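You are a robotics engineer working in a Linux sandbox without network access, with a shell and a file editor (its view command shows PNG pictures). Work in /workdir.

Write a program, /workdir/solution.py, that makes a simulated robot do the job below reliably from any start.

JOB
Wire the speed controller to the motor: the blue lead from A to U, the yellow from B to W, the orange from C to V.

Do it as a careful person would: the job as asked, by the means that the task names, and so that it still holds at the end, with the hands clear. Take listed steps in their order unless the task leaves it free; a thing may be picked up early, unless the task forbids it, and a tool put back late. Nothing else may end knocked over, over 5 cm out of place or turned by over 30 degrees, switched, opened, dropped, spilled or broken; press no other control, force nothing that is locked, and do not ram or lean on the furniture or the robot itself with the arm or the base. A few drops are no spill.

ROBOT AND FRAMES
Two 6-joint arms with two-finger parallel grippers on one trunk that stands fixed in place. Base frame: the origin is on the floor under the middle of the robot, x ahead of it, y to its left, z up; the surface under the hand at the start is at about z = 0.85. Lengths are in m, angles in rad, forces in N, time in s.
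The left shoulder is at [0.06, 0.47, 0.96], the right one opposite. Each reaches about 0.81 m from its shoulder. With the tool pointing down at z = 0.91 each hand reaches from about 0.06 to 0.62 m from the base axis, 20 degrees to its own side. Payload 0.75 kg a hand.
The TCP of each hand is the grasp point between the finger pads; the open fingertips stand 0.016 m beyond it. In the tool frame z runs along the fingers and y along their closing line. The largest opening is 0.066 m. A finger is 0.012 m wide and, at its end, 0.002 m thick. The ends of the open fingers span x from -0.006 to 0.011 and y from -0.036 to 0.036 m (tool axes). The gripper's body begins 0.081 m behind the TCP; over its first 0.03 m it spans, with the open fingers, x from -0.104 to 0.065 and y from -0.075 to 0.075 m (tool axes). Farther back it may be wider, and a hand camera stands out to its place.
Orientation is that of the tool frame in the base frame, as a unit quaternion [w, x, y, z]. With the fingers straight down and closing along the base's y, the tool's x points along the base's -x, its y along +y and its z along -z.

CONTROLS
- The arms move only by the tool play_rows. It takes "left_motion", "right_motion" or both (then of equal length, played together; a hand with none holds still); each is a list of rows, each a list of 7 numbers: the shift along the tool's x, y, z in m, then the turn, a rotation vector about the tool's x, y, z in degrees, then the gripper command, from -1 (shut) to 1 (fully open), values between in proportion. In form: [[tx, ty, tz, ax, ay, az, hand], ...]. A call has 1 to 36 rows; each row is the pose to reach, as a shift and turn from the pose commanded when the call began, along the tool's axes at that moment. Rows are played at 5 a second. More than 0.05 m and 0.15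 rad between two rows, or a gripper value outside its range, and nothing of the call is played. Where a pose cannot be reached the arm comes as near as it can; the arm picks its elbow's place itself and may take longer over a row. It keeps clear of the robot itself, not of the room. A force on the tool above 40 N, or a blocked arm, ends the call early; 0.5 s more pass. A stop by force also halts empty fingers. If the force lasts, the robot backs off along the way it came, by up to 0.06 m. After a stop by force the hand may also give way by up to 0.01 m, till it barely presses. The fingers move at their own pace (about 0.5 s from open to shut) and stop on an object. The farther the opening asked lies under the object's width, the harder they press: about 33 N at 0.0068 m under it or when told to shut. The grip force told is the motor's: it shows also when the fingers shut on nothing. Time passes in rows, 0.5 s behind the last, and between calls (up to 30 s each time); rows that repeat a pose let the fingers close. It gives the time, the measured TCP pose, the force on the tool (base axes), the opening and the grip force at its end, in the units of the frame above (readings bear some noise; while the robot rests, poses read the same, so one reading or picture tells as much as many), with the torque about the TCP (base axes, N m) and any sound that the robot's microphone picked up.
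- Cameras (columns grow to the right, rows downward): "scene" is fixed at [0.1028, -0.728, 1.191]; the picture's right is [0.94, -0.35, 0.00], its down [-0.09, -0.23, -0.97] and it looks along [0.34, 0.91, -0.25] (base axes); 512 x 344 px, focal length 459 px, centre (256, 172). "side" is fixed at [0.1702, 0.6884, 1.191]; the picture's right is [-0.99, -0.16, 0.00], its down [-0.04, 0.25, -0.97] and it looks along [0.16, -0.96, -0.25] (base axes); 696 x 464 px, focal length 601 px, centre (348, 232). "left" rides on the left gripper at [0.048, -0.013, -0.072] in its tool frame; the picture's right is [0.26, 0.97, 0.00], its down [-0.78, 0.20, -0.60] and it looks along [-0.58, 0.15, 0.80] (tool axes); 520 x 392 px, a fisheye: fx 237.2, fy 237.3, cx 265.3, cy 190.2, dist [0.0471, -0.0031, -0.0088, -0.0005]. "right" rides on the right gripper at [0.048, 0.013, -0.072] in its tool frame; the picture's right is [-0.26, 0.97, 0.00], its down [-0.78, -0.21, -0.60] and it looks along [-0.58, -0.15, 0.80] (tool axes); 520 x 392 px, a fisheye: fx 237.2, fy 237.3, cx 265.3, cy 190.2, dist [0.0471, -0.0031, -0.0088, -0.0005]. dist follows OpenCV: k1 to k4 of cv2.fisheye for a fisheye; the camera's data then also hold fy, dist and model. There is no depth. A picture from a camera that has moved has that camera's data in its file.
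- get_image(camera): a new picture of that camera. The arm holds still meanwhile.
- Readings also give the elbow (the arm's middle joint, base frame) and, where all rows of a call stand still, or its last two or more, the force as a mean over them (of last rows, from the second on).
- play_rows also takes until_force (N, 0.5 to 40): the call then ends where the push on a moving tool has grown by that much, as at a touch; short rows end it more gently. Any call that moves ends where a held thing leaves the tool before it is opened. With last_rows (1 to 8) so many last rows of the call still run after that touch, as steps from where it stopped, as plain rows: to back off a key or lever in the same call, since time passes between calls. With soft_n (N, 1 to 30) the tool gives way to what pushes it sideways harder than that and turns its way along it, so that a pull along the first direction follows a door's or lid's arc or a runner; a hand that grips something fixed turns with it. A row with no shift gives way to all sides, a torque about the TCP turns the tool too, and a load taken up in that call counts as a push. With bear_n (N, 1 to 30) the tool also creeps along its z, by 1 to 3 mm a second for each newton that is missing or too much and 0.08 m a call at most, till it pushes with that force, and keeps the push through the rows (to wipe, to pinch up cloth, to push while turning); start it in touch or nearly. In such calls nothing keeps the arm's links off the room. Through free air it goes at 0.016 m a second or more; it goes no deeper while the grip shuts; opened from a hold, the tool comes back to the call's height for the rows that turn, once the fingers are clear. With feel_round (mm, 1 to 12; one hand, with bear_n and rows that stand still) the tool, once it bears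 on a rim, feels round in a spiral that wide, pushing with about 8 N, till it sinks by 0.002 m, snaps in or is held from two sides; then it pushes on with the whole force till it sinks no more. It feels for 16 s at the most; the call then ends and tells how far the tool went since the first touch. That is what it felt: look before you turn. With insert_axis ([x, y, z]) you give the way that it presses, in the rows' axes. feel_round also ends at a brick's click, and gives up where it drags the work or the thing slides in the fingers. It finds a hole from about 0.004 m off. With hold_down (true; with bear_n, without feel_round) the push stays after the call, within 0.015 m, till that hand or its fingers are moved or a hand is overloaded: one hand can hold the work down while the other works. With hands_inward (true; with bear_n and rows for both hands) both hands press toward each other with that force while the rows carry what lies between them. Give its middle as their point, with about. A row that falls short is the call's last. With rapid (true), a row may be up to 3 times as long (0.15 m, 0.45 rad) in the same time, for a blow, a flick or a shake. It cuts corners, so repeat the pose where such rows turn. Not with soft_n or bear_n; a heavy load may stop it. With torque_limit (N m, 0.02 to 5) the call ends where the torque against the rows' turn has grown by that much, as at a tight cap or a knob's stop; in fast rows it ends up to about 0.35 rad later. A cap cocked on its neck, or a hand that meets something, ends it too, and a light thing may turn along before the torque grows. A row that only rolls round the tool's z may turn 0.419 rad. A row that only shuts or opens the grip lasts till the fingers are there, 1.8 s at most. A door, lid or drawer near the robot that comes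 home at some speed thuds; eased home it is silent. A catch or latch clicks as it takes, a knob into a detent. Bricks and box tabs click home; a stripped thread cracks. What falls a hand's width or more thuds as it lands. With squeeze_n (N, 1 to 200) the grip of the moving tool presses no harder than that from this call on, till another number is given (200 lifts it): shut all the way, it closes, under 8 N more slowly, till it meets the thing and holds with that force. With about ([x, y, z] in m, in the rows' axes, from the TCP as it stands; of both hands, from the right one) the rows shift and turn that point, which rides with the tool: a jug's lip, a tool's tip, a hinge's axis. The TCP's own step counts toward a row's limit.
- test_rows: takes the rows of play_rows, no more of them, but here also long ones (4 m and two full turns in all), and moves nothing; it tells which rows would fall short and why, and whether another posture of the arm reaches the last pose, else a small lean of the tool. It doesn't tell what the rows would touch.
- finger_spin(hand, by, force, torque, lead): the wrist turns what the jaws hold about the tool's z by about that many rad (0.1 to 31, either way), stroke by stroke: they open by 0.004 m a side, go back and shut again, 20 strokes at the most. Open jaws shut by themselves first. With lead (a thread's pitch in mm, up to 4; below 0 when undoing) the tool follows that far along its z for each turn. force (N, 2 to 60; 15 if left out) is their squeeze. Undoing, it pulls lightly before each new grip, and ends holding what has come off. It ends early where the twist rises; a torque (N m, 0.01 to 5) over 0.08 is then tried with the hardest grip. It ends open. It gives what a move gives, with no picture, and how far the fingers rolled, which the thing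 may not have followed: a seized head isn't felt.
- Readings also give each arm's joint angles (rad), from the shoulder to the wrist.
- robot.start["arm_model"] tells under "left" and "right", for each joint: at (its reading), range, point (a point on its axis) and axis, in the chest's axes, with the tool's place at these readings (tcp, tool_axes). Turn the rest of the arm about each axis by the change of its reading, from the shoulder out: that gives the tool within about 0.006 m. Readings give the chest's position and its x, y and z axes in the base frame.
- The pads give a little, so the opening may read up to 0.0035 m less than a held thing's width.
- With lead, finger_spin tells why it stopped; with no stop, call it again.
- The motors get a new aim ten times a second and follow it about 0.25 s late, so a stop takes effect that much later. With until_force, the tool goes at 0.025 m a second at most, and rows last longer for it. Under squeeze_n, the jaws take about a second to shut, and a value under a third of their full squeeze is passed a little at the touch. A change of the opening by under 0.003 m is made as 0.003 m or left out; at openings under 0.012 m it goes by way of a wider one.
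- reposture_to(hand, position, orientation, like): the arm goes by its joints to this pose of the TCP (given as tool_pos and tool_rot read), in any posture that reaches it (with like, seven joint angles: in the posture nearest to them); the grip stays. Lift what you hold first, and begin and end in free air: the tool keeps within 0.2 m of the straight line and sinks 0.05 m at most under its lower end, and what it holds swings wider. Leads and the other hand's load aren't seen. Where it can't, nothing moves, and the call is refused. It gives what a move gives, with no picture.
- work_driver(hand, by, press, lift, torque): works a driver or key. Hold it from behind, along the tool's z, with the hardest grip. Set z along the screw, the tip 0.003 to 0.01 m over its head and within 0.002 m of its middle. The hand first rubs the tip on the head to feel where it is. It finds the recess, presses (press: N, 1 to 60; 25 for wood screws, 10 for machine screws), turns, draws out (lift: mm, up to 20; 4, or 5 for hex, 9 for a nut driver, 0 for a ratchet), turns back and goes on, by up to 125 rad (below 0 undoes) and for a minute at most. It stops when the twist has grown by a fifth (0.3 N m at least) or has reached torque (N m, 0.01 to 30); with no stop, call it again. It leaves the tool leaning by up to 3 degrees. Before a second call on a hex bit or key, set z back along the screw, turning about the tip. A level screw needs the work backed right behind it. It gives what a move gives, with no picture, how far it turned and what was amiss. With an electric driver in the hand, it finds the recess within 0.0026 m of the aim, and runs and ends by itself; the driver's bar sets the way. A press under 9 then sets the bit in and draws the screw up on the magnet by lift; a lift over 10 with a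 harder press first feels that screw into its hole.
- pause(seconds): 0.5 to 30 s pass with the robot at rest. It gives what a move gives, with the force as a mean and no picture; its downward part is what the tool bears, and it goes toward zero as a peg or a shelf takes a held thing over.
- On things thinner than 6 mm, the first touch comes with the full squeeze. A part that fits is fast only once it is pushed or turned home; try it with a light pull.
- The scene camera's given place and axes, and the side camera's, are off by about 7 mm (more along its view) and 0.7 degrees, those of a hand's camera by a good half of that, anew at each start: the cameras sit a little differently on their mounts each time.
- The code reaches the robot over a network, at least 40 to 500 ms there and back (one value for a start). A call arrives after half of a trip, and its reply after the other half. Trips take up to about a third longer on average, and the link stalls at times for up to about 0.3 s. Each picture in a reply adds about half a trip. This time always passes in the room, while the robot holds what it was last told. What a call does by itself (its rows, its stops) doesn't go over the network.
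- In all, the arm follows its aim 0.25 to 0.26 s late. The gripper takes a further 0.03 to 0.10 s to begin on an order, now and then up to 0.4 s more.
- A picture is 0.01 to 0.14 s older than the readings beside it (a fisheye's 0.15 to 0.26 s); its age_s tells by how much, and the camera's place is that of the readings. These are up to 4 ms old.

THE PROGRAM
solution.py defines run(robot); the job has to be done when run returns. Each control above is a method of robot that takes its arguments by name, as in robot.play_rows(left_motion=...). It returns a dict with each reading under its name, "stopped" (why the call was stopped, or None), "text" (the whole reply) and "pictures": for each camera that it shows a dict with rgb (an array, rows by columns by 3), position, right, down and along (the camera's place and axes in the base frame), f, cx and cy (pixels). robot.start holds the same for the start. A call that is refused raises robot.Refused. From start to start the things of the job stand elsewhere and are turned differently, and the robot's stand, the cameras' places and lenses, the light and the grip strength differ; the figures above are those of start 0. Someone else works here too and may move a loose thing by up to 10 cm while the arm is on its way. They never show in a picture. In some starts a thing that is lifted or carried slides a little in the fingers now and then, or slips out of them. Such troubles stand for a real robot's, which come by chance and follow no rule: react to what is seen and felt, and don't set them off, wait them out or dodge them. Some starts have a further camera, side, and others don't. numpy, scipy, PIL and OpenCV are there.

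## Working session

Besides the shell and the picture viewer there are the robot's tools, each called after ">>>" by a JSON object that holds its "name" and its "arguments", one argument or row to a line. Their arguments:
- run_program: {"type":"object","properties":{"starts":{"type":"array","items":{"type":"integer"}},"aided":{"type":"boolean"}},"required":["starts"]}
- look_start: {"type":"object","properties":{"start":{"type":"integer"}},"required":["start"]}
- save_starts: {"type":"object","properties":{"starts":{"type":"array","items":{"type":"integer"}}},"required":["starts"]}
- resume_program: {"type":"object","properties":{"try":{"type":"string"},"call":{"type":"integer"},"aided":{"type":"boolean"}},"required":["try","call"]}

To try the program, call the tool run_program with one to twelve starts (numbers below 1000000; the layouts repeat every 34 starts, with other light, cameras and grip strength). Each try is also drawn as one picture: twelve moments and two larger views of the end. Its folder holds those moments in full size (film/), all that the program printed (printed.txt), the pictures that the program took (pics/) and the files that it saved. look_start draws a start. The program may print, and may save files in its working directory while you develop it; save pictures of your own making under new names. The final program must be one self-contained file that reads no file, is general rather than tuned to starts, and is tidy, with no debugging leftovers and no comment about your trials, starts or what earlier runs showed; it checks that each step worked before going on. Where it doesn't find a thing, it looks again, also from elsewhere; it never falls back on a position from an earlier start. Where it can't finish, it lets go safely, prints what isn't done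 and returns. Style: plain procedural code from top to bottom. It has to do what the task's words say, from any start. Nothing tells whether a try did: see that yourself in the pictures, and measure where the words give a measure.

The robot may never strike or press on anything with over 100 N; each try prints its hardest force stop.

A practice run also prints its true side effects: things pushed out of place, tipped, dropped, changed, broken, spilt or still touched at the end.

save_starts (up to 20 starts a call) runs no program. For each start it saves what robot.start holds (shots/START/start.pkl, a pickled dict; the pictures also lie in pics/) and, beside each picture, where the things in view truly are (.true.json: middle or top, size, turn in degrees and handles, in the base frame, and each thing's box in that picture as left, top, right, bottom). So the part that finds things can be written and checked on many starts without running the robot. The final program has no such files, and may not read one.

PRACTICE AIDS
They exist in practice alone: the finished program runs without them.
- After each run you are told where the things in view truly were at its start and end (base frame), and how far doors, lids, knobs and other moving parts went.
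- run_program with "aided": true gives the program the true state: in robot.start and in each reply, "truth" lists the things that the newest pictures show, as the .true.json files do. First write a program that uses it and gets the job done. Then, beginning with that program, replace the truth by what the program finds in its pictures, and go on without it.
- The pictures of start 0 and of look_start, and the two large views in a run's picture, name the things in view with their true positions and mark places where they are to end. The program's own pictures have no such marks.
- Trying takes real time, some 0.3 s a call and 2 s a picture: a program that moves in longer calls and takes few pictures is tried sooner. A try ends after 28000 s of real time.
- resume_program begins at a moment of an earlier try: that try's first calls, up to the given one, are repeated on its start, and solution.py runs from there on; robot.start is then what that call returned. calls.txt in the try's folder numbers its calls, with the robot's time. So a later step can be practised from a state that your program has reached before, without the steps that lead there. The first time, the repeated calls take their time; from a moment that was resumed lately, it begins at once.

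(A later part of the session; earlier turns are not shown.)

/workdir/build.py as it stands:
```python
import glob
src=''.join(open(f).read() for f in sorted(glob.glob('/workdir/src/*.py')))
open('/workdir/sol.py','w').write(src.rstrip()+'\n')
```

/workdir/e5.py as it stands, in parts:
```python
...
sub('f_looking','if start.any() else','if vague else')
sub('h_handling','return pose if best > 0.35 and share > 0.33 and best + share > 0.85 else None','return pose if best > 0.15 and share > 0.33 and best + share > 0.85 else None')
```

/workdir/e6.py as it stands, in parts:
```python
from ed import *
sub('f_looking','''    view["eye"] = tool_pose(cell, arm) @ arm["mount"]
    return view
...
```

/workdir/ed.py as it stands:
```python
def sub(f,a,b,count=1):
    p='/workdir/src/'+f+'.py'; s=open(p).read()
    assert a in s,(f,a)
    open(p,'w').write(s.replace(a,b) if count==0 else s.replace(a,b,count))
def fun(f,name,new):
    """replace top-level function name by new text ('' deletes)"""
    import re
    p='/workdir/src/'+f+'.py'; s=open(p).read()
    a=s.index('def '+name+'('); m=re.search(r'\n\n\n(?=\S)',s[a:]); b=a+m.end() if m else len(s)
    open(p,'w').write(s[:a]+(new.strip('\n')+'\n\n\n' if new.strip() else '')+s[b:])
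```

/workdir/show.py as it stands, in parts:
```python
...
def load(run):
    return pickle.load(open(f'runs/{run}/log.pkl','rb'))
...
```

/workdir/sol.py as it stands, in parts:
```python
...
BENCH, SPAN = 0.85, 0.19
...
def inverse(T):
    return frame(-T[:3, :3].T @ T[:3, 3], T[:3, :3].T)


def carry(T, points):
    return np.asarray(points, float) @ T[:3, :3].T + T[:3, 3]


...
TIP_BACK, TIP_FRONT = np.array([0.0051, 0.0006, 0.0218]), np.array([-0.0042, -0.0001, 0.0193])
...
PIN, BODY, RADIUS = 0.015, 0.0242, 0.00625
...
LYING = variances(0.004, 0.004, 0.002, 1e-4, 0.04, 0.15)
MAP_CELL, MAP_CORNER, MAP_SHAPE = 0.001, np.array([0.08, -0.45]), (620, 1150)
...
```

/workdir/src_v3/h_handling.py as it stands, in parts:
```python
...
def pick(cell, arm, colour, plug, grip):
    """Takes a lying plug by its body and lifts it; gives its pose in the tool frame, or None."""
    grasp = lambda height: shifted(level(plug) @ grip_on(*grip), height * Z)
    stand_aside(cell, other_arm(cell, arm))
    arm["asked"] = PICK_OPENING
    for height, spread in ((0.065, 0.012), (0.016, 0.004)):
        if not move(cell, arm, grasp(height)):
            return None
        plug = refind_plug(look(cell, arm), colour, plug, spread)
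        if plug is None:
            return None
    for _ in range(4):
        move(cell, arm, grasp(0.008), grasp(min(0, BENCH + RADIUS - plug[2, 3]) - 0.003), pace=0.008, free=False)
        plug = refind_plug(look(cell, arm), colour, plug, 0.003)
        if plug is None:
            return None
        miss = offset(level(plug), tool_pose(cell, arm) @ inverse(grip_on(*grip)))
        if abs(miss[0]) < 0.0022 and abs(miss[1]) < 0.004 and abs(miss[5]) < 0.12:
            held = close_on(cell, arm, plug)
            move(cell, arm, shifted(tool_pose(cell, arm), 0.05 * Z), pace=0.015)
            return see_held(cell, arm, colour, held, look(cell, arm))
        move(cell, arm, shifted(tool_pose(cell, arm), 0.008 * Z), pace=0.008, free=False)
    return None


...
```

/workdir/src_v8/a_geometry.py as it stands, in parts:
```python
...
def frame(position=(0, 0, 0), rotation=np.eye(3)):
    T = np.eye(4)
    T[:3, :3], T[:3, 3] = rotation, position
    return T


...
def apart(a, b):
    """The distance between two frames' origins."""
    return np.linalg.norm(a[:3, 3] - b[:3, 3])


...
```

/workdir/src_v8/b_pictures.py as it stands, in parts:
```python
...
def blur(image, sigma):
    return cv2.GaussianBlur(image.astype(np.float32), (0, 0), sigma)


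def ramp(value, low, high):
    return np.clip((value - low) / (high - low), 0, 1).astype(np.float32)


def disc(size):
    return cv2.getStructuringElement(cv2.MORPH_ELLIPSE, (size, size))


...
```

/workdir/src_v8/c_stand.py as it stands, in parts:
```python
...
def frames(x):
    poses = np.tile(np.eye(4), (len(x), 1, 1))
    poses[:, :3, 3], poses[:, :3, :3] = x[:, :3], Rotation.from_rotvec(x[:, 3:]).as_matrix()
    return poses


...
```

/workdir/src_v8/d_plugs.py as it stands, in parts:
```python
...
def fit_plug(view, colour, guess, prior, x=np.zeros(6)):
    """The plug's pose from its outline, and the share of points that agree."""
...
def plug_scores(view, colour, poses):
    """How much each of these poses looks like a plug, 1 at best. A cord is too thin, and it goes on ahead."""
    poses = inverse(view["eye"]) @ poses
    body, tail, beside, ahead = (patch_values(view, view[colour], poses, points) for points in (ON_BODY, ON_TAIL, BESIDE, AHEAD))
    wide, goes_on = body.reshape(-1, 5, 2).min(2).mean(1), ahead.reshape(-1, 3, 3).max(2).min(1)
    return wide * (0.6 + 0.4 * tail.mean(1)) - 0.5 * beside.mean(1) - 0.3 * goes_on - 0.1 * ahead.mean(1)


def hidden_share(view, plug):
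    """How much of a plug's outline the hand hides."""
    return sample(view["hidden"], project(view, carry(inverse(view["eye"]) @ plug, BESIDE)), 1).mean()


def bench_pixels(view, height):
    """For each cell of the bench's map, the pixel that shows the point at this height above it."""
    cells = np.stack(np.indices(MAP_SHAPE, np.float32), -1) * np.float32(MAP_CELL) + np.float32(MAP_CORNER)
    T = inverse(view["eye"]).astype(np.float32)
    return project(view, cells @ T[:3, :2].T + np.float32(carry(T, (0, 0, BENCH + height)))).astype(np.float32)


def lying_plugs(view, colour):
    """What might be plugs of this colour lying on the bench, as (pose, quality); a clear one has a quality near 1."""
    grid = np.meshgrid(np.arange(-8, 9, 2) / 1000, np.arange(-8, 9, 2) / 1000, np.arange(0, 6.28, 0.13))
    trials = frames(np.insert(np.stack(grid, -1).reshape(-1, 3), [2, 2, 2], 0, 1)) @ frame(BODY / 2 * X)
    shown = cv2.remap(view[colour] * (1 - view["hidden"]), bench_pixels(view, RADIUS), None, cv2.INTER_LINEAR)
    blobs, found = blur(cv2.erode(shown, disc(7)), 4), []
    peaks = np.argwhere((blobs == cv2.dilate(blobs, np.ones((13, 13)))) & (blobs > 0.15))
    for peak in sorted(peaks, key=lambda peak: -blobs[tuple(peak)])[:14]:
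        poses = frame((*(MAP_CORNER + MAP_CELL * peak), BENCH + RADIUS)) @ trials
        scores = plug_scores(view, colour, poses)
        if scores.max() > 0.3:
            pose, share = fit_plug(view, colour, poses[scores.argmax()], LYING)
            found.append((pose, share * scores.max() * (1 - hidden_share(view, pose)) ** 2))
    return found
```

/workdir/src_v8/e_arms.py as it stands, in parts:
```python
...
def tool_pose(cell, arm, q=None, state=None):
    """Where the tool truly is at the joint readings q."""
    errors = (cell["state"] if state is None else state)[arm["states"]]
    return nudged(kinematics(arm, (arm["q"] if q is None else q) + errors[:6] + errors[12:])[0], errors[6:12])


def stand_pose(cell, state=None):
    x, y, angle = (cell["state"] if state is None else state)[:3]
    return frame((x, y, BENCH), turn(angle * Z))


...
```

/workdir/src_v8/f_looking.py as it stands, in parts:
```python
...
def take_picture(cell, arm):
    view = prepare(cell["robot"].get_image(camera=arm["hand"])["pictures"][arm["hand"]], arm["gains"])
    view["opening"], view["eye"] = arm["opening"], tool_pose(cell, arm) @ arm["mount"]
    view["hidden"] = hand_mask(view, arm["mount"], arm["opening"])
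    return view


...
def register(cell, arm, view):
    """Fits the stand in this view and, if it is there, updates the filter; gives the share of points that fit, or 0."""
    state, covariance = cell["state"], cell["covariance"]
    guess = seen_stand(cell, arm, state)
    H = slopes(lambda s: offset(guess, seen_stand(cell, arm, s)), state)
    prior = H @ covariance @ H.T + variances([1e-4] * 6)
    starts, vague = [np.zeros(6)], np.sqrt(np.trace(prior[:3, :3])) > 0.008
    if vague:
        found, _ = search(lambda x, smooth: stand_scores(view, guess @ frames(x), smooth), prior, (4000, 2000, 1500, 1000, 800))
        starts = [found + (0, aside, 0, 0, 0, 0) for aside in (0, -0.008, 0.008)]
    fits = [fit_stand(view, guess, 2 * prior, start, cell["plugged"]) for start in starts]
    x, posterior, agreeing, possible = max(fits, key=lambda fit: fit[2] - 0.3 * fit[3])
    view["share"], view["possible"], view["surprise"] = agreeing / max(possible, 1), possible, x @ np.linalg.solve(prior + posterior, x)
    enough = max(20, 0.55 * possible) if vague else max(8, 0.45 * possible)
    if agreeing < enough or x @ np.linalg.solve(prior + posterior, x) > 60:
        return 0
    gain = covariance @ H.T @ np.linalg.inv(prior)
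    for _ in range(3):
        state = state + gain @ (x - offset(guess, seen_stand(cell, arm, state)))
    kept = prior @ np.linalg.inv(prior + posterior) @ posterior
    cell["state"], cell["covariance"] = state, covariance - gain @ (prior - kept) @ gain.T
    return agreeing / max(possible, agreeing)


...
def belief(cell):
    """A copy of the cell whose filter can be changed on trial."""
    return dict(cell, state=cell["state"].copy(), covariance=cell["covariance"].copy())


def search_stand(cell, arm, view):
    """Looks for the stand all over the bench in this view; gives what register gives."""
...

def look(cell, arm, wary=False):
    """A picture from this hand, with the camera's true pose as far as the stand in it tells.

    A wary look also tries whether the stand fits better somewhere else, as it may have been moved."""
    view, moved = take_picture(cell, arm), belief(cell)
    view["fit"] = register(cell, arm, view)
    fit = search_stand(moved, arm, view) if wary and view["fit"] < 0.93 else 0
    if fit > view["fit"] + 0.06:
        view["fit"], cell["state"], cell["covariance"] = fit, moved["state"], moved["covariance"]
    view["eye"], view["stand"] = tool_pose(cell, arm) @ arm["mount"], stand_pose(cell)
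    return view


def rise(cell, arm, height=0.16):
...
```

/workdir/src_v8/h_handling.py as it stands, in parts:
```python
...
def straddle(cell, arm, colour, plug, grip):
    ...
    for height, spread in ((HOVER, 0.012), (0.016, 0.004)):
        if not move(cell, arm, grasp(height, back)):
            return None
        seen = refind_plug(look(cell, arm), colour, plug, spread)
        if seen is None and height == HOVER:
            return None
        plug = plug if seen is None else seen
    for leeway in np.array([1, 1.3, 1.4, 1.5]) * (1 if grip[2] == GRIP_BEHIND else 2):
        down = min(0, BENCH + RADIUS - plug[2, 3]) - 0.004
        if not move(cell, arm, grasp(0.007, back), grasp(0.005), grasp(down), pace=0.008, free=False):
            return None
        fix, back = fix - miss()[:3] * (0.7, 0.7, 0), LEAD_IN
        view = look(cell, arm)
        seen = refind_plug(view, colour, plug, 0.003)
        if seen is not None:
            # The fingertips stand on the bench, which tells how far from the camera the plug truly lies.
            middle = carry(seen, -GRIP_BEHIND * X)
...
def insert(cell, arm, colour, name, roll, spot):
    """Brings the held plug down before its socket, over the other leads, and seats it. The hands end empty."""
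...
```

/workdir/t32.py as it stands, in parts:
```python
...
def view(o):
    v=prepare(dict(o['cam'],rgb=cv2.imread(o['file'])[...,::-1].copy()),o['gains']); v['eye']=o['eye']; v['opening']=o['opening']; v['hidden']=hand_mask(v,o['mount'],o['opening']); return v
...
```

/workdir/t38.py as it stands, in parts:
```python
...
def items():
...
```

View /workdir/v/a.png

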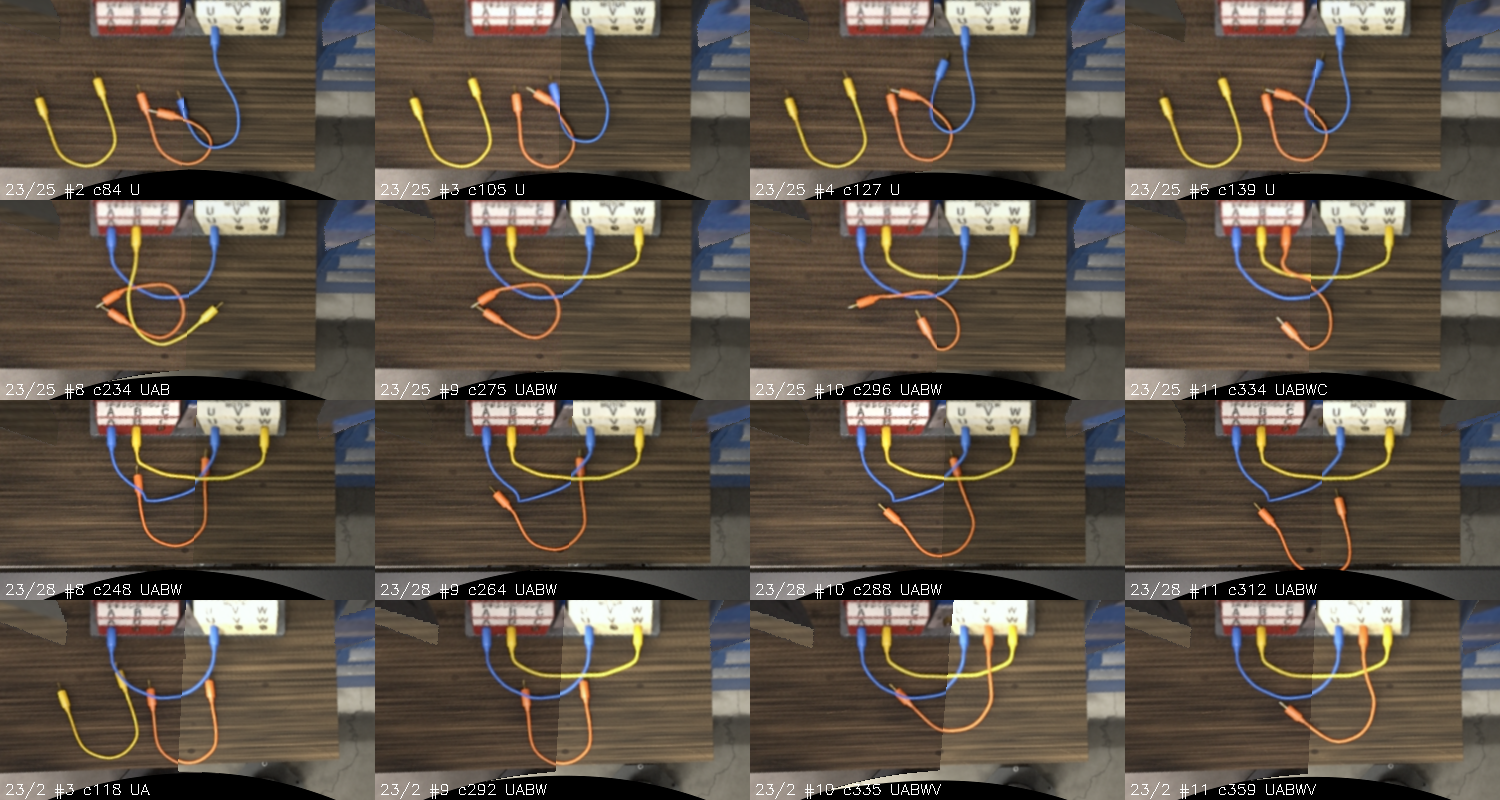

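```bash
cd /workdir && cat t38.py | head -50
```

```text
"""detector test on logged surveys: t38.py variant.py"""
import sys,glob,pickle,os,numpy as np,cv2,sol,show
from sol import *
from multiprocessing import Pool
def items():
    if os.path.exists('t38.pkl'): return pickle.load(open('t38.pkl','rb'))
    out=[]
    for d in sorted(glob.glob('runs/01[89]*')+glob.glob('runs/02*')):
        run=d[5:]
        if not os.path.exists(d+'/log.pkl'): continue
        D=show.load(run); F=show.files(run); seen=set()
        for call,_,idx,cell in D['cells']:
            for col in LEADS:
                names=open_sockets(cell,col)
                if not names: continue
                T={}
                for i in idx:
                    for t in D['looks'][i]['truth'] or []:
                        if t['name']==col+' plug' and t['centre'][2]<0.872: T[tuple(t['centre'])]=t
                key=(col,tuple(sorted((round(c[0],2),round(c[1],2)) for c in T)),len(cell['plugged'])//2 if col=='orange' else 0)
                if key in seen or not T: continue
                seen.add(key)
                out.append(dict(run=run,col=col,cell={k:cell[k] for k in ('state','plugged')},true=list(T.values()),views=[(F[D['looks'][i]['pic']],{k:v for k,v in D['start']['pictures'][D['looks'][i]['hand']].items() if k!='rgb'},{k:D['looks'][i][k] for k in('gains','eye','mount','opening','pic')}) for i in idx]))
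    pickle.dump(out,open('t38.pkl','wb')); return out
def views(o):
    V=[]
    for f,cam,L in o['views']:
        v=sol.prepare(dict(cam,rgb=cv2.imread(f)[...,::-1].copy()),L['gains']); v['eye']=L['eye']; v['hidden']=hand_mask(v,L['mount'],L['opening']); V.append(v)
    return V
def one(o):
    cv2.setNumThreads(1)
    S=inverse(stand_pose(o['cell'])); best=[0]*len(o['true']); false=(0,None)
    for v in views(o):
        seated=[project(v,carry(inverse(v['eye'])@in_socket(o['cell'],n,0),-BODY/2*X)) for n in LEADS[o['col']] if n in o['cell']['plugged']]
        for p,q in sol.lying_plugs(v,o['col']):
            x,y,_=carry(S,p[:3,3]); px=project(v,carry(inverse(v['eye'])@p,-BODY/2*X))
            if not(-0.28<x<(0 if abs(y)<0.15 else 0.18) and -0.36<y<0.45) or any(np.linalg.norm(px-s)<20 for s in seated): continue
            ok=[k for k,t in enumerate(o['true']) if np.linalg.norm(carry(p,-0.0093*X)[:2]-t['centre'][:2])<0.024 and (lambda c:c>0.9 or c<-0.9 and q>0.9)(np.cos(heading(p)-np.radians(t["yaw"]+90)))]
            if ok: best[ok[0]]=max(best[ok[0]],q)
            elif q>false[0]: false=(q,'(%d,%d %dd)'%(x*1000,y*1000,np.degrees(heading(p))))
    return best,false
if __name__=='__main__':
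    A=items()
    if len(sys.argv)>1: exec(open(sys.argv[1]).read(),sol.__dict__)
    R=Pool(2).map(one,A,4)
    t=np.array([q for b,f in R for q in b]); f=np.array([f[0] for b,f in R])
    print(len(A),'true pct 0,2,5,10,25,50',np.percentile(t,[0,2,5,10,25,50]).round(2),'false 50,75,90,95,98,100',np.percentile(f,[50,75,90,95,98,100]).round(2))
    W=sorted(range(len(A)),key=lambda k:min(R[k][0])-R[k][1][0])[:10]
    for k in W: print('  ',k,A[k]['run'],A[k]['col'],A[k]['views'][0][2]['pic'],np.round(R[k][0],2),round(R[k][1][0],2),R[k][1][1])
```

```bash
cd /workdir && rm t38.pkl && sed -i "s|glob.glob('runs/01\[89\]\*')+glob.glob('runs/02\*')|glob.glob('runs/019*')+glob.glob('runs/02[2-9]*')|" t38.py && time python3 t38.py && cat > va.py <<'EOF'
def lying_plugs(view, colour):
    grid = np.meshgrid(np.arange(-8, 9, 2) / 1000, np.arange(-8, 9, 2) / 1000, np.arange(0, 6.28, 0.13))
    trials = frames(np.insert(np.stack(grid, -1).reshape(-1, 3), [2, 2, 2], 0, 1)) @ frame(BODY / 2 * X)
    shown = cv2.remap(view[colour] * (1 - view["hidden"]), bench_pixels(view, RADIUS), None, cv2.INTER_LINEAR)
    alone = ramp(-cv2.blur(shown, (71, 71)), -0.42, -0.25)
    blobs, found = alone * blur(cv2.erode(shown, disc(7)), 4), []
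    peaks = np.argwhere((blobs == cv2.dilate(blobs, np.ones((13, 13)))) & (blobs > 0.15))
    for peak in sorted(peaks, key=lambda peak: -blobs[tuple(peak)])[:14]:
        poses = frame((*(MAP_CORNER + MAP_CELL * peak), BENCH + RADIUS)) @ trials
        scores = plug_scores(view, colour, poses)
        if scores.max() > 0.3:
            pose, share = fit_plug(view, colour, poses[scores.argmax()], LYING)
            found.append((pose, alone[tuple(peak)] * share * scores.max() * (1 - hidden_share(view, pose)) ** 2))
    return found
EOF
time python3 t38.py va.py
```

```text
328 true pct 0,2,5,10,25,50 [0.   0.   0.4  0.65 0.93 0.98] false 50,75,90,95,98,100 [0.2  0.33 0.45 0.54 0.65 0.79]
   107 019_start25 orange 145 [0] 0.71 (-29,-6 -55d)
   108 019_start25 orange 152 [0] 0.55 (-57,-22 -7d)
   201 022_start8 orange 80 [0.   0.31] 0.54 (-48,76 155d)
   96 019_start25 orange 54 [0.   0.68] 0.38 (-52,112 -58d)
   199 022_start8 orange 54 [0 0] 0.37 (-16,80 105d)
   91 019_start25 blue 28 [0] 0.33 (11,-214 -164d)
   200 022_start8 orange 68 [0.49 0.  ] 0.33 (-23,89 -17d)
   304 023_start25 blue 40 [0] 0.3 (47,-209 1d)
   0 019_start12 blue 7 [0 0] 0.3 (16,-253 -160d)
   93 019_start25 blue 36 [0] 0.27 (31,-286 54d)
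328 true pct 0,2,5,10,25,50 [0.   0.41 0.54 0.77 0.94 0.98] false 50,75,90,95,98,100 [0.2  0.36 0.48 0.56 0.65 0.79]
   107 019_start25 orange 145 [0] 0.73 (-29,-6 -55d)
   108 019_start25 orange 152 [0] 0.55 (-57,-22 -7d)
   200 022_start8 orange 68 [0.77 0.  ] 0.33 (-23,89 -17d)
   199 022_start8 orange 54 [0.77 0.  ] 0.32 (0,83 -7d)
   282 023_start2 orange 107 [0.22] 0.27 (-36,-107 -15d)
   76 019_start22 orange 69 [0.4 0.4] 0.41 (-82,102 -3d)
   102 019_start25 orange 104 [0.   0.88] 0 None
   201 022_start8 orange 80 [0.   0.48] 0 None
   202 022_start8 orange 90 [0.7 0. ] 0 None
   81 019_start22 orange 123 [0.34 1.  ] 0.26 (-180,43 -138d)
real	1m59.940s
user	3m49.404s
sys	0m6.133s

real	1m38.101s
user	3m8.668s
sys	0m3.975s
```

```bash
cd /workdir && python3 - <<'EOF'
from ed import *
f='d_plugs'
sub(f,'''    blobs, found = blur(cv2.erode(shown, disc(7)), 4), []
''','''    alone = ramp(-cv2.blur(shown, (71, 71)), -0.42, -0.25)
    blobs, found = alone * blur(cv2.erode(shown, disc(7)), 4), []
''')
sub(f,'found.append((pose, share * scores.max()','found.append((pose, alone[tuple(peak)] * share * scores.max()')
sub(f,'''as (pose, quality); a clear one has a quality near 1."""''','''as (pose, quality); a clear one has a quality near 1.

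    A broad patch of the colour is something else."""''')
f='f_looking'
sub(f,'''gives the share of points that fit, or 0."""''','''gives the share of points that fit, or 0."""''')
sub(f,'''    cell["state"], cell["covariance"] = state, covariance - gain @ (prior - kept) @ gain.T
''','''    cell["state"], cell["covariance"] = state, covariance - gain @ (prior - kept) @ gain.T
    cell["evidence"] = agreeing
''')
fun(f,'look','''def look(cell, arm, wary=False):
    """A picture from this hand, with the camera's true pose as far as the stand in it tells.

    A wary look also tries whether the stand fits better somewhere near, as it may have been moved."""
    view, moved = take_picture(cell, arm), belief(cell)
    view["fit"] = register(cell, arm, view)
    fit = search_stand(moved, arm, view) if wary and view["fit"] < 0.93 else 0
    better = fit > view["fit"] + 0.06 and (not view["fit"] or moved["evidence"] >= cell["evidence"])
    if better and apart(stand_pose(moved), stand_pose(cell)) < 0.14:
        view["fit"], cell["state"], cell["covariance"] = fit, moved["state"], moved["covariance"]
    view["eye"], view["stand"] = tool_pose(cell, arm) @ arm["mount"], stand_pose(cell)
    return view
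''')
sub('h_handling','plug[2, 3]) - 0.004','plug[2, 3]) - 0.003')
EOF
python3 build.py; python3 -c "import rec"
```

```text
(no output)
```

>>> {"name": "run_program", "arguments": {
  "starts": [18,19,21,24,26,27,29,30],
  "aided": true
}}

```text
start 18: the program ran to its end; ended at 592 s after 331 calls; force stops 0; side effects: none; picture: runs/024_start18/film.png
truly, at the start (base frame, m): yellow lead middle [0.3, 0.29, 0.853]; yellow plug middle [0.391, 0.304, 0.856], turned -113.0 degrees; yellow plug middle [0.354, 0.216, 0.856], turned -113.0 degrees; orange lead middle [0.3, 0.13, 0.853]; orange plug middle [0.392, 0.133, 0.856], turned -119.0 degrees; orange plug middle [0.346, 0.05, 0.856], turned -119.0 degrees; blue lead middle [0.301, -0.034, 0.853]; blue plug middle [0.393, -0.032, 0.856], turned -120.0 degrees; blue plug middle [0.345, -0.115, 0.856], turned -120.0 degrees; motor test stand middle [0.489, 0.104, 0.883], turned -90.0 degrees; receiver switch middle [0.563, 0.004, 0.873], slid to 0.0 (shut 0.0, open 0.01); servo test board middle [0.595, -0.04, 0.872], turned -84.0 degrees; servo arm middle [0.627, -0.082, 0.899], turned to -0.0 degrees (shut -50.0, open 50.0); cover screw middle [0.538, 0.437, 0.854], turned 3.0 degrees
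truly, at the end (base frame, m): yellow lead middle [0.395, 0.087, 0.876]; yellow plug middle [0.447, 0.19, 0.882], turned -89.0 degrees; yellow plug middle [0.446, -0.017, 0.882], turned -91.0 degrees; orange lead middle [0.373, 0.087, 0.876]; orange plug middle [0.447, 0.154, 0.882], turned -90.0 degrees; orange plug middle [0.447, 0.018, 0.882], turned -90.0 degrees; blue lead middle [0.381, 0.14, 0.87]; blue plug middle [0.447, 0.226, 0.882], turned -90.0 degrees; blue plug middle [0.447, 0.054, 0.882], turned -90.0 degrees; cover screw middle [0.538, 0.437, 0.854], turned 3.0 degrees; motor test stand middle [0.489, 0.104, 0.883], turned -90.0 degrees; cover screw middle [0.549, 0.438, 0.854], turned 3.0 degrees; cover screw middle [0.561, 0.438, 0.854], turned 3.0 degrees; cover screw middle [0.573, 0.439, 0.854], turned 3.0 degrees; spares tray middle [0.59, 0.465, 0.857], turned -87.0 degrees; new battery lead middle [0.598, 0.482, 0.854]
truly, parts that move: receiver switch slides from 0 (shut) to 10 (open) mm: 0 at the start, 0 to 0 on the way, 0 at the end; servo arm turns from -50 (shut) to 50 (open) degrees: -0 at the start, -0 to -0 on the way, -0 at the end; tester button slides from 0 (shut) to 3 (open) mm: -0 at the start, -0 to -0 on the way, -0 at the end
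All three leads are plugged in.

start 19: the program ran to its end; ended at 647 s after 354 calls; force stops 1, the hardest at 49 N; side effects: none; picture: runs/024_start19/film.png
truly, at the start (base frame, m): yellow lead middle [0.32, 0.228, 0.853]; yellow plug middle [0.395, 0.282, 0.856], turned -86.0 degrees; yellow plug middle [0.402, 0.186, 0.856], turned -86.0 degrees; orange lead middle [0.298, 0.07, 0.853]; orange plug middle [0.376, 0.119, 0.856], turned -89.0 degrees; orange plug middle [0.377, 0.023, 0.856], turned -89.0 degrees; blue lead middle [0.32, -0.059, 0.853]; blue plug middle [0.402, -0.016, 0.856], turned -93.0 degrees; blue plug middle [0.396, -0.112, 0.856], turned -93.0 degrees; motor test stand middle [0.481, 0.093, 0.883], turned -91.0 degrees; receiver switch middle [0.563, 0.004, 0.873], slid to 0.0 (shut 0.0, open 0.01); servo test board middle [0.595, -0.04, 0.872], turned -84.0 degrees; servo arm middle [0.627, -0.082, 0.899], turned to -0.0 degrees (shut -50.0, open 50.0)
truly, at the end (base frame, m): yellow lead middle [0.387, 0.077, 0.877]; yellow plug middle [0.441, 0.179, 0.882], turned -90.0 degrees; yellow plug middle [0.438, -0.028, 0.882], turned -91.0 degrees; orange lead middle [0.365, 0.076, 0.876]; orange plug middle [0.44, 0.143, 0.882], turned -91.0 degrees; orange plug middle [0.439, 0.007, 0.882], turned -91.0 degrees; blue lead middle [0.377, 0.13, 0.869]; blue plug middle [0.44, 0.215, 0.882], turned -91.0 degrees; blue plug middle [0.438, 0.043, 0.882], turned -91.0 degrees; motor test stand middle [0.481, 0.093, 0.883], turned -91.0 degrees; cover screw middle [0.549, 0.438, 0.854], turned 3.0 degrees; cover screw middle [0.561, 0.438, 0.854], turned 3.0 degrees; cover screw middle [0.573, 0.439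, 0.854], turned 3.0 degrees; spares tray middle [0.59, 0.465, 0.857], turned -87.0 degrees; new battery lead middle [0.598, 0.482, 0.854]; new charge port middle [0.637, 0.437, 0.86], turned -87.0 degrees
truly, parts that move: receiver switch slides from 0 (shut) to 10 (open) mm: 0 at the start, 0 to 0 on the way, 0 at the end; servo arm turns from -50 (shut) to 50 (open) degrees: -0 at the start, -0 to -0 on the way, -0 at the end; tester button slides from 0 (shut) to 3 (open) mm: -0 at the start, -0 to -0 on the way, -0 at the end
All three leads are plugged in.

start 21: the program ran to its end; ended at 668 s after 331 calls; force stops 0; side effects: none; picture: runs/024_start21/film.png
truly, at the start (base frame, m): yellow lead middle [0.302, 0.182, 0.853]; yellow plug middle [0.383, 0.226, 0.856], turned -93.0 degrees; yellow plug middle [0.377, 0.13, 0.856], turned -93.0 degrees; orange lead middle [0.313, -0.054, 0.853]; orange plug middle [0.386, 0.002, 0.856], turned -84.0 degrees; orange plug middle [0.395, -0.094, 0.856], turned -84.0 degrees; blue lead middle [0.237, -0.175, 0.852]; blue plug middle [0.318, -0.13, 0.856], turned -92.0 degrees; blue plug middle [0.314, -0.226, 0.856], turned -92.0 degrees; motor test stand middle [0.488, -0.008, 0.883], turned -91.0 degrees; receiver switch middle [0.563, -0.096, 0.873], slid to 0.0 (shut 0.0, open 0.01); servo test board middle [0.595, -0.14, 0.872], turned -84.0 degrees; servo arm middle [0.627, -0.182, 0.899], turned to -0.0 degrees (shut -50.0, open 50.0)
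truly, at the end (base frame, m): yellow lead middle [0.393, -0.023, 0.876]; yellow plug middle [0.448, 0.078, 0.882], turned -90.0 degrees; yellow plug middle [0.443, -0.129, 0.882], turned -92.0 degrees; orange lead middle [0.371, -0.024, 0.875]; orange plug middle [0.446, 0.043, 0.882], turned -92.0 degrees; orange plug middle [0.444, -0.093, 0.882], turned -91.0 degrees; blue lead middle [0.381, 0.03, 0.87]; blue plug middle [0.448, 0.115, 0.882], turned -91.0 degrees; blue plug middle [0.445, -0.057, 0.882], turned -92.0 degrees; spares tray middle [0.59, 0.365, 0.857], turned -87.0 degrees; new board plug middle [0.629, 0.371, 0.855], turned -90.0 degrees; new battery plug middle [0.626, 0.398, 0.856], turned -90.0 degrees; new charge port middle [0.637, 0.337, 0.86], turned -87.0 degrees; servo arm middle [0.627, -0.182, 0.899], turned to -0.0 degrees (shut -50.0, open 50.0); receiver switch middle [0.563, -0.096, 0.873], slid to 0.0 (shut 0.0, open 0.01); servo test board middle [0.595, -0.14, 0.872], turned -84.0 degrees
truly, parts that move: receiver switch slides from 0 (shut) to 10 (open) mm: 0 at the start, 0 to 0 on the way, 0 at the end; servo arm turns from -50 (shut) to 50 (open) degrees: -0 at the start, -0 to -0 on the way, -0 at the end; tester button slides from 0 (shut) to 3 (open) mm: -0 at the start, -0 to -0 on the way, -0 at the end
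All three leads are plugged in.

start 24: the program ran to its end; ended at 578 s after 325 calls; force stops 0; side effects: none; picture: runs/024_start24/film.png
truly, at the start (base frame, m): yellow lead middle [0.277, 0.263, 0.853]; yellow plug middle [0.368, 0.279, 0.856], turned -112.0 degrees; yellow plug middle [0.333, 0.19, 0.856], turned -112.0 degrees; orange lead middle [0.252, -0.01, 0.853]; orange plug middle [0.308, 0.063, 0.856], turned -69.0 degrees; orange plug middle [0.342, -0.027, 0.856], turned -69.0 degrees; blue lead middle [0.26, -0.146, 0.853]; blue plug middle [0.331, -0.087, 0.856], turned -81.0 degrees; blue plug middle [0.346, -0.182, 0.856], turned -81.0 degrees; motor test stand middle [0.43, 0.041, 0.883], turned -90.0 degrees; receiver switch middle [0.513, -0.046, 0.873], slid to 0.0 (shut 0.0, open 0.01); servo test board middle [0.545, -0.09, 0.872], turned -84.0 degrees; servo arm middle [0.577, -0.132, 0.899], turned to -0.0 degrees (shut -50.0, open 50.0); spares tray middle [0.54, 0.415, 0.857], turned -87.0 degrees; new charge port middle [0.587, 0.387, 0.86], turned -87.0 degrees; tester button middle [0.667, 0.013, 0.89], slid to -0.0 (shut 0.0, open 0.003)
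truly, at the end (base frame, m): yellow lead middle [0.335, 0.024, 0.877]; yellow plug middle [0.389, 0.127, 0.882], turned -90.0 degrees; yellow plug middle [0.387, -0.081, 0.882], turned -91.0 degrees; orange lead middle [0.314, 0.024, 0.876]; orange plug middle [0.388, 0.091, 0.882], turned -90.0 degrees; orange plug middle [0.387, -0.045, 0.882], turned -91.0 degrees; blue lead middle [0.323, 0.078, 0.871]; blue plug middle [0.389, 0.163, 0.882], turned -90.0 degrees; blue plug middle [0.388, -0.009, 0.882], turned -91.0 degrees; spares tray middle [0.54, 0.415, 0.857], turned -87.0 degrees; motor test stand middle [0.43, 0.041, 0.883], turned -90.0 degrees; new charge port middle [0.587, 0.387, 0.86], turned -87.0 degrees; new battery plug middle [0.576, 0.448, 0.856], turned -90.0 degrees; servo arm middle [0.577, -0.132, 0.899], turned to -0.0 degrees (shut -50.0, open 50.0); servo test board middle [0.545, -0.09, 0.872], turned -84.0 degrees; receiver switch middle [0.513, -0.046, 0.873], slid to 0.0 (shut 0.0, open 0.01)
truly, parts that move: receiver switch slides from 0 (shut) to 10 (open) mm: 0 at the start, 0 to 0 on the way, 0 at the end; servo arm turns from -50 (shut) to 50 (open) degrees: -0 at the start, -0 to -0 on the way, -0 at the end; tester button slides from 0 (shut) to 3 (open) mm: -0 at the start, -0 to -0 on the way, -0 at the end
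All three leads are plugged in.

start 26: the program ran to its end; ended at 734 s after 393 calls; force stops 0; side effects: none; picture: runs/024_start26/film.png
truly, at the start (base frame, m): yellow lead middle [0.296, 0.167, 0.853]; yellow plug middle [0.338, 0.249, 0.856], turned -59.0 degrees; yellow plug middle [0.388, 0.166, 0.856], turned -59.0 degrees; orange lead middle [0.314, 0.004, 0.853]; orange plug middle [0.378, 0.072, 0.856], turned -75.0 degrees; orange plug middle [0.403, -0.021, 0.856], turned -75.0 degrees; blue lead middle [0.264, -0.115, 0.853]; blue plug middle [0.334, -0.056, 0.856], turned -81.0 degrees; blue plug middle [0.349, -0.151, 0.856], turned -81.0 degrees; motor test stand middle [0.487, 0.035, 0.883], turned -90.0 degrees; receiver switch middle [0.563, -0.046, 0.873], slid to 0.0 (shut 0.0, open 0.01); servo test board middle [0.595, -0.09, 0.872], turned -84.0 degrees; servo arm middle [0.627, -0.132, 0.899], turned to -0.0 degrees (shut -50.0, open 50.0)
truly, at the end (base frame, m): yellow lead middle [0.393, 0.017, 0.877]; yellow plug middle [0.445, 0.121, 0.882], turned -89.0 degrees; yellow plug middle [0.445, -0.087, 0.882], turned -91.0 degrees; orange lead middle [0.371, 0.018, 0.876]; orange plug middle [0.445, 0.085, 0.882], turned -90.0 degrees; orange plug middle [0.445, -0.051, 0.882], turned -91.0 degrees; blue lead middle [0.379, 0.07, 0.87]; blue plug middle [0.445, 0.157, 0.882], turned -90.0 degrees; blue plug middle [0.445, -0.015, 0.882], turned -90.0 degrees; spares tray middle [0.59, 0.415, 0.857], turned -87.0 degrees; motor test stand middle [0.487, 0.035, 0.883], turned -90.0 degrees; new battery plug middle [0.626, 0.448, 0.856], turned -90.0 degrees; servo arm middle [0.627, -0.132, 0.899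], turned to -0.0 degrees (shut -50.0, open 50.0); servo test board middle [0.595, -0.09, 0.872], turned -84.0 degrees; receiver switch middle [0.563, -0.046, 0.873], slid to 0.0 (shut 0.0, open 0.01)
truly, parts that move: receiver switch slides from 0 (shut) to 10 (open) mm: 0 at the start, 0 to 0 on the way, 0 at the end; servo arm turns from -50 (shut) to 50 (open) degrees: -0 at the start, -0 to -0 on the way, -0 at the end; tester button slides from 0 (shut) to 3 (open) mm: -0 at the start, -0 to -0 on the way, -0 at the end
All three leads are plugged in.

start 27: the program ran to its end; ended at 626 s after 321 calls; force stops 0; side effects: none; picture: runs/024_start27/film.png
truly, at the start (base frame, m): yellow lead middle [0.221, 0.214, 0.853]; yellow plug middle [0.308, 0.246, 0.856], turned -101.0 degrees; yellow plug middle [0.289, 0.152, 0.856], turned -101.0 degrees; orange lead middle [0.273, -0.002, 0.853]; orange plug middle [0.344, 0.057, 0.856], turned -82.0 degrees; orange plug middle [0.357, -0.038, 0.856], turned -82.0 degrees; blue lead middle [0.265, -0.133, 0.853]; blue plug middle [0.336, -0.075, 0.856], turned -82.0 degrees; blue plug middle [0.35, -0.17, 0.856], turned -82.0 degrees; motor test stand middle [0.439, 0.052, 0.883], turned -91.0 degrees; receiver switch middle [0.513, -0.046, 0.873], slid to 0.0 (shut 0.0, open 0.01); servo arm middle [0.577, -0.132, 0.899], turned to -0.0 degrees (shut -50.0, open 50.0); servo test board middle [0.545, -0.09, 0.872], turned -84.0 degrees; spares tray middle [0.54, 0.415, 0.857], turned -87.0 degrees; new charge port middle [0.587, 0.387, 0.86], turned -87.0 degrees; tester button middle [0.667, 0.013, 0.89], slid to -0.0 (shut 0.0, open 0.003)
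truly, at the end (base frame, m): yellow lead middle [0.345, 0.035, 0.877]; yellow plug middle [0.398, 0.138, 0.882], turned -90.0 degrees; yellow plug middle [0.396, -0.07, 0.882], turned -91.0 degrees; orange lead middle [0.323, 0.035, 0.876]; orange plug middle [0.398, 0.102, 0.882], turned -90.0 degrees; orange plug middle [0.396, -0.034, 0.882], turned -91.0 degrees; blue lead middle [0.332, 0.089, 0.87]; blue plug middle [0.399, 0.174, 0.882], turned -90.0 degrees; blue plug middle [0.397, 0.002, 0.882], turned -91.0 degrees; spares tray middle [0.54, 0.415, 0.857], turned -87.0 degrees; motor test stand middle [0.439, 0.052, 0.883], turned -91.0 degrees; new charge port middle [0.587, 0.387, 0.86], turned -87.0 degrees; new battery plug middle [0.576, 0.448, 0.856], turned -90.0 degrees; servo arm middle [0.577, -0.132, 0.899], turned to -0.0 degrees (shut -50.0, open 50.0); servo test board middle [0.545, -0.09, 0.872], turned -84.0 degrees; receiver switch middle [0.513, -0.046, 0.873], slid to 0.0 (shut 0.0, open 0.01)
truly, parts that move: receiver switch slides from 0 (shut) to 10 (open) mm: 0 at the start, 0 to 0 on the way, 0 at the end; servo arm turns from -50 (shut) to 50 (open) degrees: -0 at the start, -0 to -0 on the way, -0 at the end; tester button slides from 0 (shut) to 3 (open) mm: -0 at the start, -0 to -0 on the way, -0 at the end
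All three leads are plugged in.

start 29: the program ran to its end; ended at 797 s after 380 calls; force stops 0; side effects: none; picture: runs/024_start29/film.png
truly, at the start (base frame, m): yellow lead middle [0.432, 0.338, 0.853]; yellow plug middle [0.525, 0.337, 0.856], turned -123.0 degrees; yellow plug middle [0.473, 0.256, 0.856], turned -122.0 degrees; orange lead middle [0.36, 0.076, 0.853]; orange plug middle [0.439, 0.124, 0.856], turned -90.0 degrees; orange plug middle [0.439, 0.028, 0.856], turned -90.0 degrees; blue lead middle [0.363, -0.053, 0.853]; blue plug middle [0.447, -0.014, 0.856], turned -96.0 degrees; blue plug middle [0.436, -0.109, 0.856], turned -96.0 degrees; motor test stand middle [0.532, 0.064, 0.883], turned -88.0 degrees; cover screw middle [0.599, 0.438, 0.854], turned 3.0 degrees; receiver switch middle [0.613, 0.004, 0.873], slid to 0.0 (shut 0.0, open 0.01); cover screw middle [0.611, 0.438, 0.854], turned 3.0 degrees; servo test board middle [0.645, -0.04, 0.872], turned -84.0 degrees; servo arm middle [0.677, -0.082, 0.899], turned to -0.0 degrees (shut -50.0, open 50.0); spares tray middle [0.64, 0.465, 0.857], turned -87.0 degrees
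truly, at the end (base frame, m): yellow lead middle [0.438, 0.044, 0.877]; yellow plug middle [0.487, 0.149, 0.882], turned -87.0 degrees; yellow plug middle [0.494, -0.059, 0.882], turned -89.0 degrees; orange lead middle [0.416, 0.043, 0.876]; orange plug middle [0.487, 0.113, 0.882], turned -88.0 degrees; orange plug middle [0.493, -0.023, 0.882], turned -88.0 degrees; blue lead middle [0.423, 0.096, 0.871]; blue plug middle [0.486, 0.185, 0.882], turned -88.0 degrees; blue plug middle [0.492, 0.013, 0.882], turned -89.0 degrees; cover screw middle [0.599, 0.438, 0.854], turned 3.0 degrees; motor test stand middle [0.532, 0.064, 0.883], turned -88.0 degrees; cover screw middle [0.611, 0.438, 0.854], turned 3.0 degrees; spares tray middle [0.64, 0.465, 0.857], turned -87.0 degrees; new battery lead middle [0.648, 0.482, 0.854]; new charge port middle [0.687, 0.437, 0.86], turned -87.0 degrees
truly, parts that move: receiver switch slides from 0 (shut) to 10 (open) mm: 0 at the start, 0 to 0 on the way, 0 at the end; servo arm turns from -50 (shut) to 50 (open) degrees: -0 at the start, -0 to -0 on the way, -0 at the end; tester button slides from 0 (shut) to 3 (open) mm: -0 at the start, -0 to -0 on the way, -0 at the end
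All three leads are plugged in.

start 30: the program ran to its end; ended at 624 s after 316 calls; force stops 0; side effects: none; picture: runs/024_start30/film.png
truly, at the start (base frame, m): yellow lead middle [0.286, 0.243, 0.853]; yellow plug middle [0.357, 0.303, 0.856], turned -82.0 degrees; yellow plug middle [0.371, 0.208, 0.856], turned -82.0 degrees; orange lead middle [0.312, 0.089, 0.853]; orange plug middle [0.399, 0.12, 0.856], turned -102.0 degrees; orange plug middle [0.379, 0.026, 0.856], turned -102.0 degrees; blue lead middle [0.256, -0.046, 0.853]; blue plug middle [0.342, -0.012, 0.856], turned -99.0 degrees; blue plug middle [0.326, -0.107, 0.856], turned -99.0 degrees; motor test stand middle [0.482, 0.094, 0.883], turned -87.0 degrees; receiver switch middle [0.563, 0.004, 0.873], slid to 0.0 (shut 0.0, open 0.01); spares tray middle [0.59, 0.465, 0.857], turned -87.0 degrees; servo test board middle [0.595, -0.04, 0.872], turned -84.0 degrees; servo arm middle [0.627, -0.082, 0.899], turned to -0.0 degrees (shut -50.0, open 50.0); new charge port middle [0.637, 0.437, 0.86], turned -87.0 degrees; new battery plug middle [0.626, 0.498, 0.856], turned -90.0 degrees
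truly, at the end (base frame, m): yellow lead middle [0.39, 0.072, 0.877]; yellow plug middle [0.437, 0.177, 0.882], turned -86.0 degrees; yellow plug middle [0.448, -0.03, 0.882], turned -88.0 degrees; orange lead middle [0.368, 0.07, 0.876]; orange plug middle [0.439, 0.141, 0.882], turned -87.0 degrees; orange plug middle [0.446, 0.006, 0.882], turned -87.0 degrees; blue lead middle [0.375, 0.122, 0.869]; blue plug middle [0.435, 0.213, 0.882], turned -87.0 degrees; blue plug middle [0.444, 0.042, 0.882], turned -87.0 degrees; motor test stand middle [0.483, 0.094, 0.883], turned -87.0 degrees; spares tray middle [0.59, 0.465, 0.857], turned -87.0 degrees; servo arm middle [0.627, -0.082, 0.899], turned to -0.0 degrees (shut -50.0, open 50.0)
truly, parts that move: receiver switch slides from 0 (shut) to 10 (open) mm: 0 at the start, 0 to 0 on the way, 0 at the end; servo arm turns from -50 (shut) to 50 (open) degrees: -0 at the start, -0 to -0 on the way, -0 at the end; tester button slides from 0 (shut) to 3 (open) mm: -0 at the start, -0 to -0 on the way, -0 at the end
All three leads are plugged in.
```

```bash
cd /workdir && python3 br.py 024; cat > t50.py <<'EOF'
"""calls round each stop: t50.py RUN..."""
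import pickle,sys,numpy as np
from sol import *
np.set_printoptions(precision=1,suppress=True,linewidth=200)
for run in sys.argv[1:]:
    D=pickle.load(open(f'/workdir/runs/{run}/log.pkl','rb'))
    for i,(n,k,r) in enumerate(D['calls']):
        if r.get('stopped'):
            print(run,i,r['stopped'][:100])
            h='left' if 'left_motion' in k else 'right'; S=[L for L in D['looks'] if L['call']<=i][-1]['stand']
            for j in range(i-3,i+3):
                n,k,r=D['calls'][j]
                N=[x for x in D['notes'] if x['call']==j+1]
                if n=='play_rows': print('  ',j,{a:(len(b),round(b[-1][6],2)) for a,b in k.items()},np.array(r[h+'_force']),r[h+'_grip_width'],carry(inverse(S)@N[0]['tool'],TIP_BACK)*1000 if N else '')
                else: print('  ',j,n,[L['pic'] for L in D['looks'] if L['call']==j+1])
EOF
python3 t50.py 024_start19
```

```text
024_start18 |p8 l(-55,-141,-29) >(-87,-6) |p15 r(-117,-181,-45) U ~-2 +1 |p27 l(-68,17,5) A ~-2 +1 |p39 l(-95,108,-22) >(-127,11) |p46 l(-121,123,28) B ~~~-2 +2 |p62 r(-112,-14,-31) W ~-2 +1 |p75 {DRAW OUT (-55,29,7 -27d)} {shut on 0.002} |p80 l(-114,55,-11) C ~-2 +1 |p92 r(-103,-61,-38) V {unreg l 0.45/29 s2} ~-2 +1 |p105 END 592s real 1274 cpu 71
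024_start19 |p8 l(-35,-112,-3) >(-66,-6) |p14 r(-46,-203,-32) U ~-2 +2 |p26 l(-45,9,-8) {shut on 0.0} {PICK FAILED} |p32 l(-36,7,-10) A ~-2 +1 {gap U 1.6 close} |p45 {DRAW OUT (-39,92,7 4d)} {!! play_rows stopped in row 1 (left hand): the force on the tool passed its limit at 49 N } {shut on 0.0048} |p51 l(-101,80,-16) >(-119,-19) |p58 l(-96,134,24) B ~-2 +1 |p70 r(-117,-30,-42) W ~-2 +1 |p83 orange (-67,37,7 10d) (-62,-69,5 2d) EXTRA VIEWS 4 {DRAW OUT (-67,37,7 10d)} {shut on 0.0018} |p90 r(-62,-70,2) V {unreg l 0.03/31 s0} ~-2 +2 |p101 l(-114,43,51) C ~-2 +1 |p112 END 647s real 1325 cpu 71
024_start21 |p8 l(-124,-126,-1) >(-124,39) |p14 r(-155,-140,-47) U ~-2 +2 |p26 l(-124,56,49) A ~-2 +1 |p37 l(-72,136,-1) >(-126,41) {gap U 0.6 close} |p45 l(-105,187,22) B ~-2 +1 |p57 r(-115,13,-28) {PICK FAILED} |p65 r(-131,8,-44) W ~-2 {NOT INSIDE} ~-2 +1 |p82 r(-50,-86,11) V ~-2 +1 |p94 l(-80,7,23) C ~-2 +2 |p105 END 668s real 1382 cpu 70
024_start24 |p8 l(-56,-128,9) >(-65,-8) |p14 r(-41,-227,-41) U ~+2 +0 |p25 l(-49,-0,-7) A ~-2 +2 |p36 l(-58,146,-21) >(-129,50) |p43 l(-85,182,12) B ~-2 +1 |p54 r(-116,29,-22) W ~-2 +2 |p66 {DRAW OUT (-46,-65,6 22d)} {shut on 0.0018} |p71 l(-82,23,21) {!! play_rows stopped in row 3 (left hand): the held thing left the tool; the commanded pos} {move failed left (-95,20,30 -164d) straddle} {PICK FAILED} |p79 l(-82,23,22) C ~-2 +1 |p90 r(-86,-94,-43) V {unreg l 0.44/34 s12} ~-2 +2 |p102 END 578s real 1249 cpu 61
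024_start26 |p8 l(-110,-90,9) >(-77,-9) |p15 r(-97,-190,-45) U ~-2 +1 |p27 l(-51,15,-2) A ~-2 +2 |p39 {DRAW OUT (-60,136,7 31d)} {shut on 0.0014} |p44 l(-89,115,28) >(-116,-20) |p51 l(-141,130,43) B ~~~-2 +2 |p67 r(-112,-31,-40) W ~-2 +2 |p80 {DRAW OUT (-71,45,5 19d)} {shut on 0.0017} |p85 {DRAW OUT (-44,-54,6 14d)} {shut on 0.002} |p90 l(-114,32,19) C ~-2 +2 |p102 r(-89,-79,-38) V {not held 0.29 0.0106 pitch 0.01} >(-97,-88) {NOT SEATED} |p112 r(-105,-82,-46) V {unreg l 0.03/40 s0} ~-2 +2 |p124 END 734s real 1465 cpu 73
024_start27 |p8 l(-60,-127,8) >(-114,30) |p14 r(-103,-136,-28) U ~+2 +0 |p25 l(-112,44,37) A ~-2 +1 |p36 l(-111,97,-10) >(-129,41) |p43 l(-95,194,20) B ~-2 +1 |p55 r(-120,9,-37) W ~-2 +1 |p67 {DRAW OUT (-55,7,7 11d)} {shut on 0.0016} |p72 {DRAW OUT (-41,-88,7 11d)} {shut on 0.0011} |p77 l(-109,-0,17) C ~-2 +2 |p89 r(-88,-104,-47) V ~-2 +1 |p101 END 626s real 1267 cpu 69
024_start29 |p8 l(-45,-77,-9) >(-64,12) |p14 r(-66,-164,-34) U ~-2 +2 |p25 l(-57,20,4) A ~-2 +1 |p36 yellow (39,268,8 -34d) (-14,188,8 -34d) EXTRA VIEWS 6 l(-14,188,-34) >(-106,-69) |p47 l(-114,98,36) B ~-2 +2 |p59 r(-107,-72,-54) W ~-2 {NOT INSIDE} ~-2 {NOT INSIDE} ~-2 {NOT INSIDE} ~-2 +1 |p83 orange (-49,62,6 0d) (-52,-33,5 -1d) EXTRA VIEWS 6 {DRAW OUT (-49,62,6 0d)} {shut on 0.0013} |p93 orange (-107,68,9 13d) (-53,-31,6 5d) EXTRA VIEWS 6 {DRAW OUT (-53,-31,6 5d)} {shut on 0.0014} |p102 l(-108,70,13) C ~+2 +0 |p113 r(-94,-52,-34) V ~-2 +2 |p125 END 797s real 1576 cpu 85
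024_start30 |p8 l(-101,-102,-12) >(-97,-8) |p15 r(-125,-195,-46) U ~-2 +1 |p27 l(-79,23,13) A ~-2 +2 |p38 l(-65,119,6) >(-127,10) |p45 l(-127,128,32) B ~-2 +2 |p57 r(-114,-15,-30) W ~-2 +2 |p69 {DRAW OUT (-42,29,6 -15d)} {shut on 0.003} |p74 r(-66,-63,-8) V ~-2 +1 |p87 l(-109,63,54) C ~-2 +2 |p99 END 624s real 1382 cpu 67
024_start19 152 stopped in row 1 (left hand): the force on the tool passed its limit at 49 N (the readings are from 
   149 {'left_motion': (3, -0.21)} [-0.2 -0.5 -2.9] 0.0249 [-82.5  87.6   4.2]
   150 {'left_motion': (8, -0.21)} [-11.1   5.3  21.6] 0.0258 [-76.9  88.8   0.6]
   151 get_image [49]
   152 {'left_motion': (3, -1.0)} [ 1.  -0.9  2.6] 0.0048 [-74.9  90.4   0. ]
   153 {'left_motion': (9, -1.0)} [ 2.9 -3.8 -2. ] 0.0048 [-143.8   83.8    6.9]
   154 {'left_motion': (3, -0.21)} [ 0.2 -0.4 -0.2] 0.0258 [-144.1   83.8    6.9]
```

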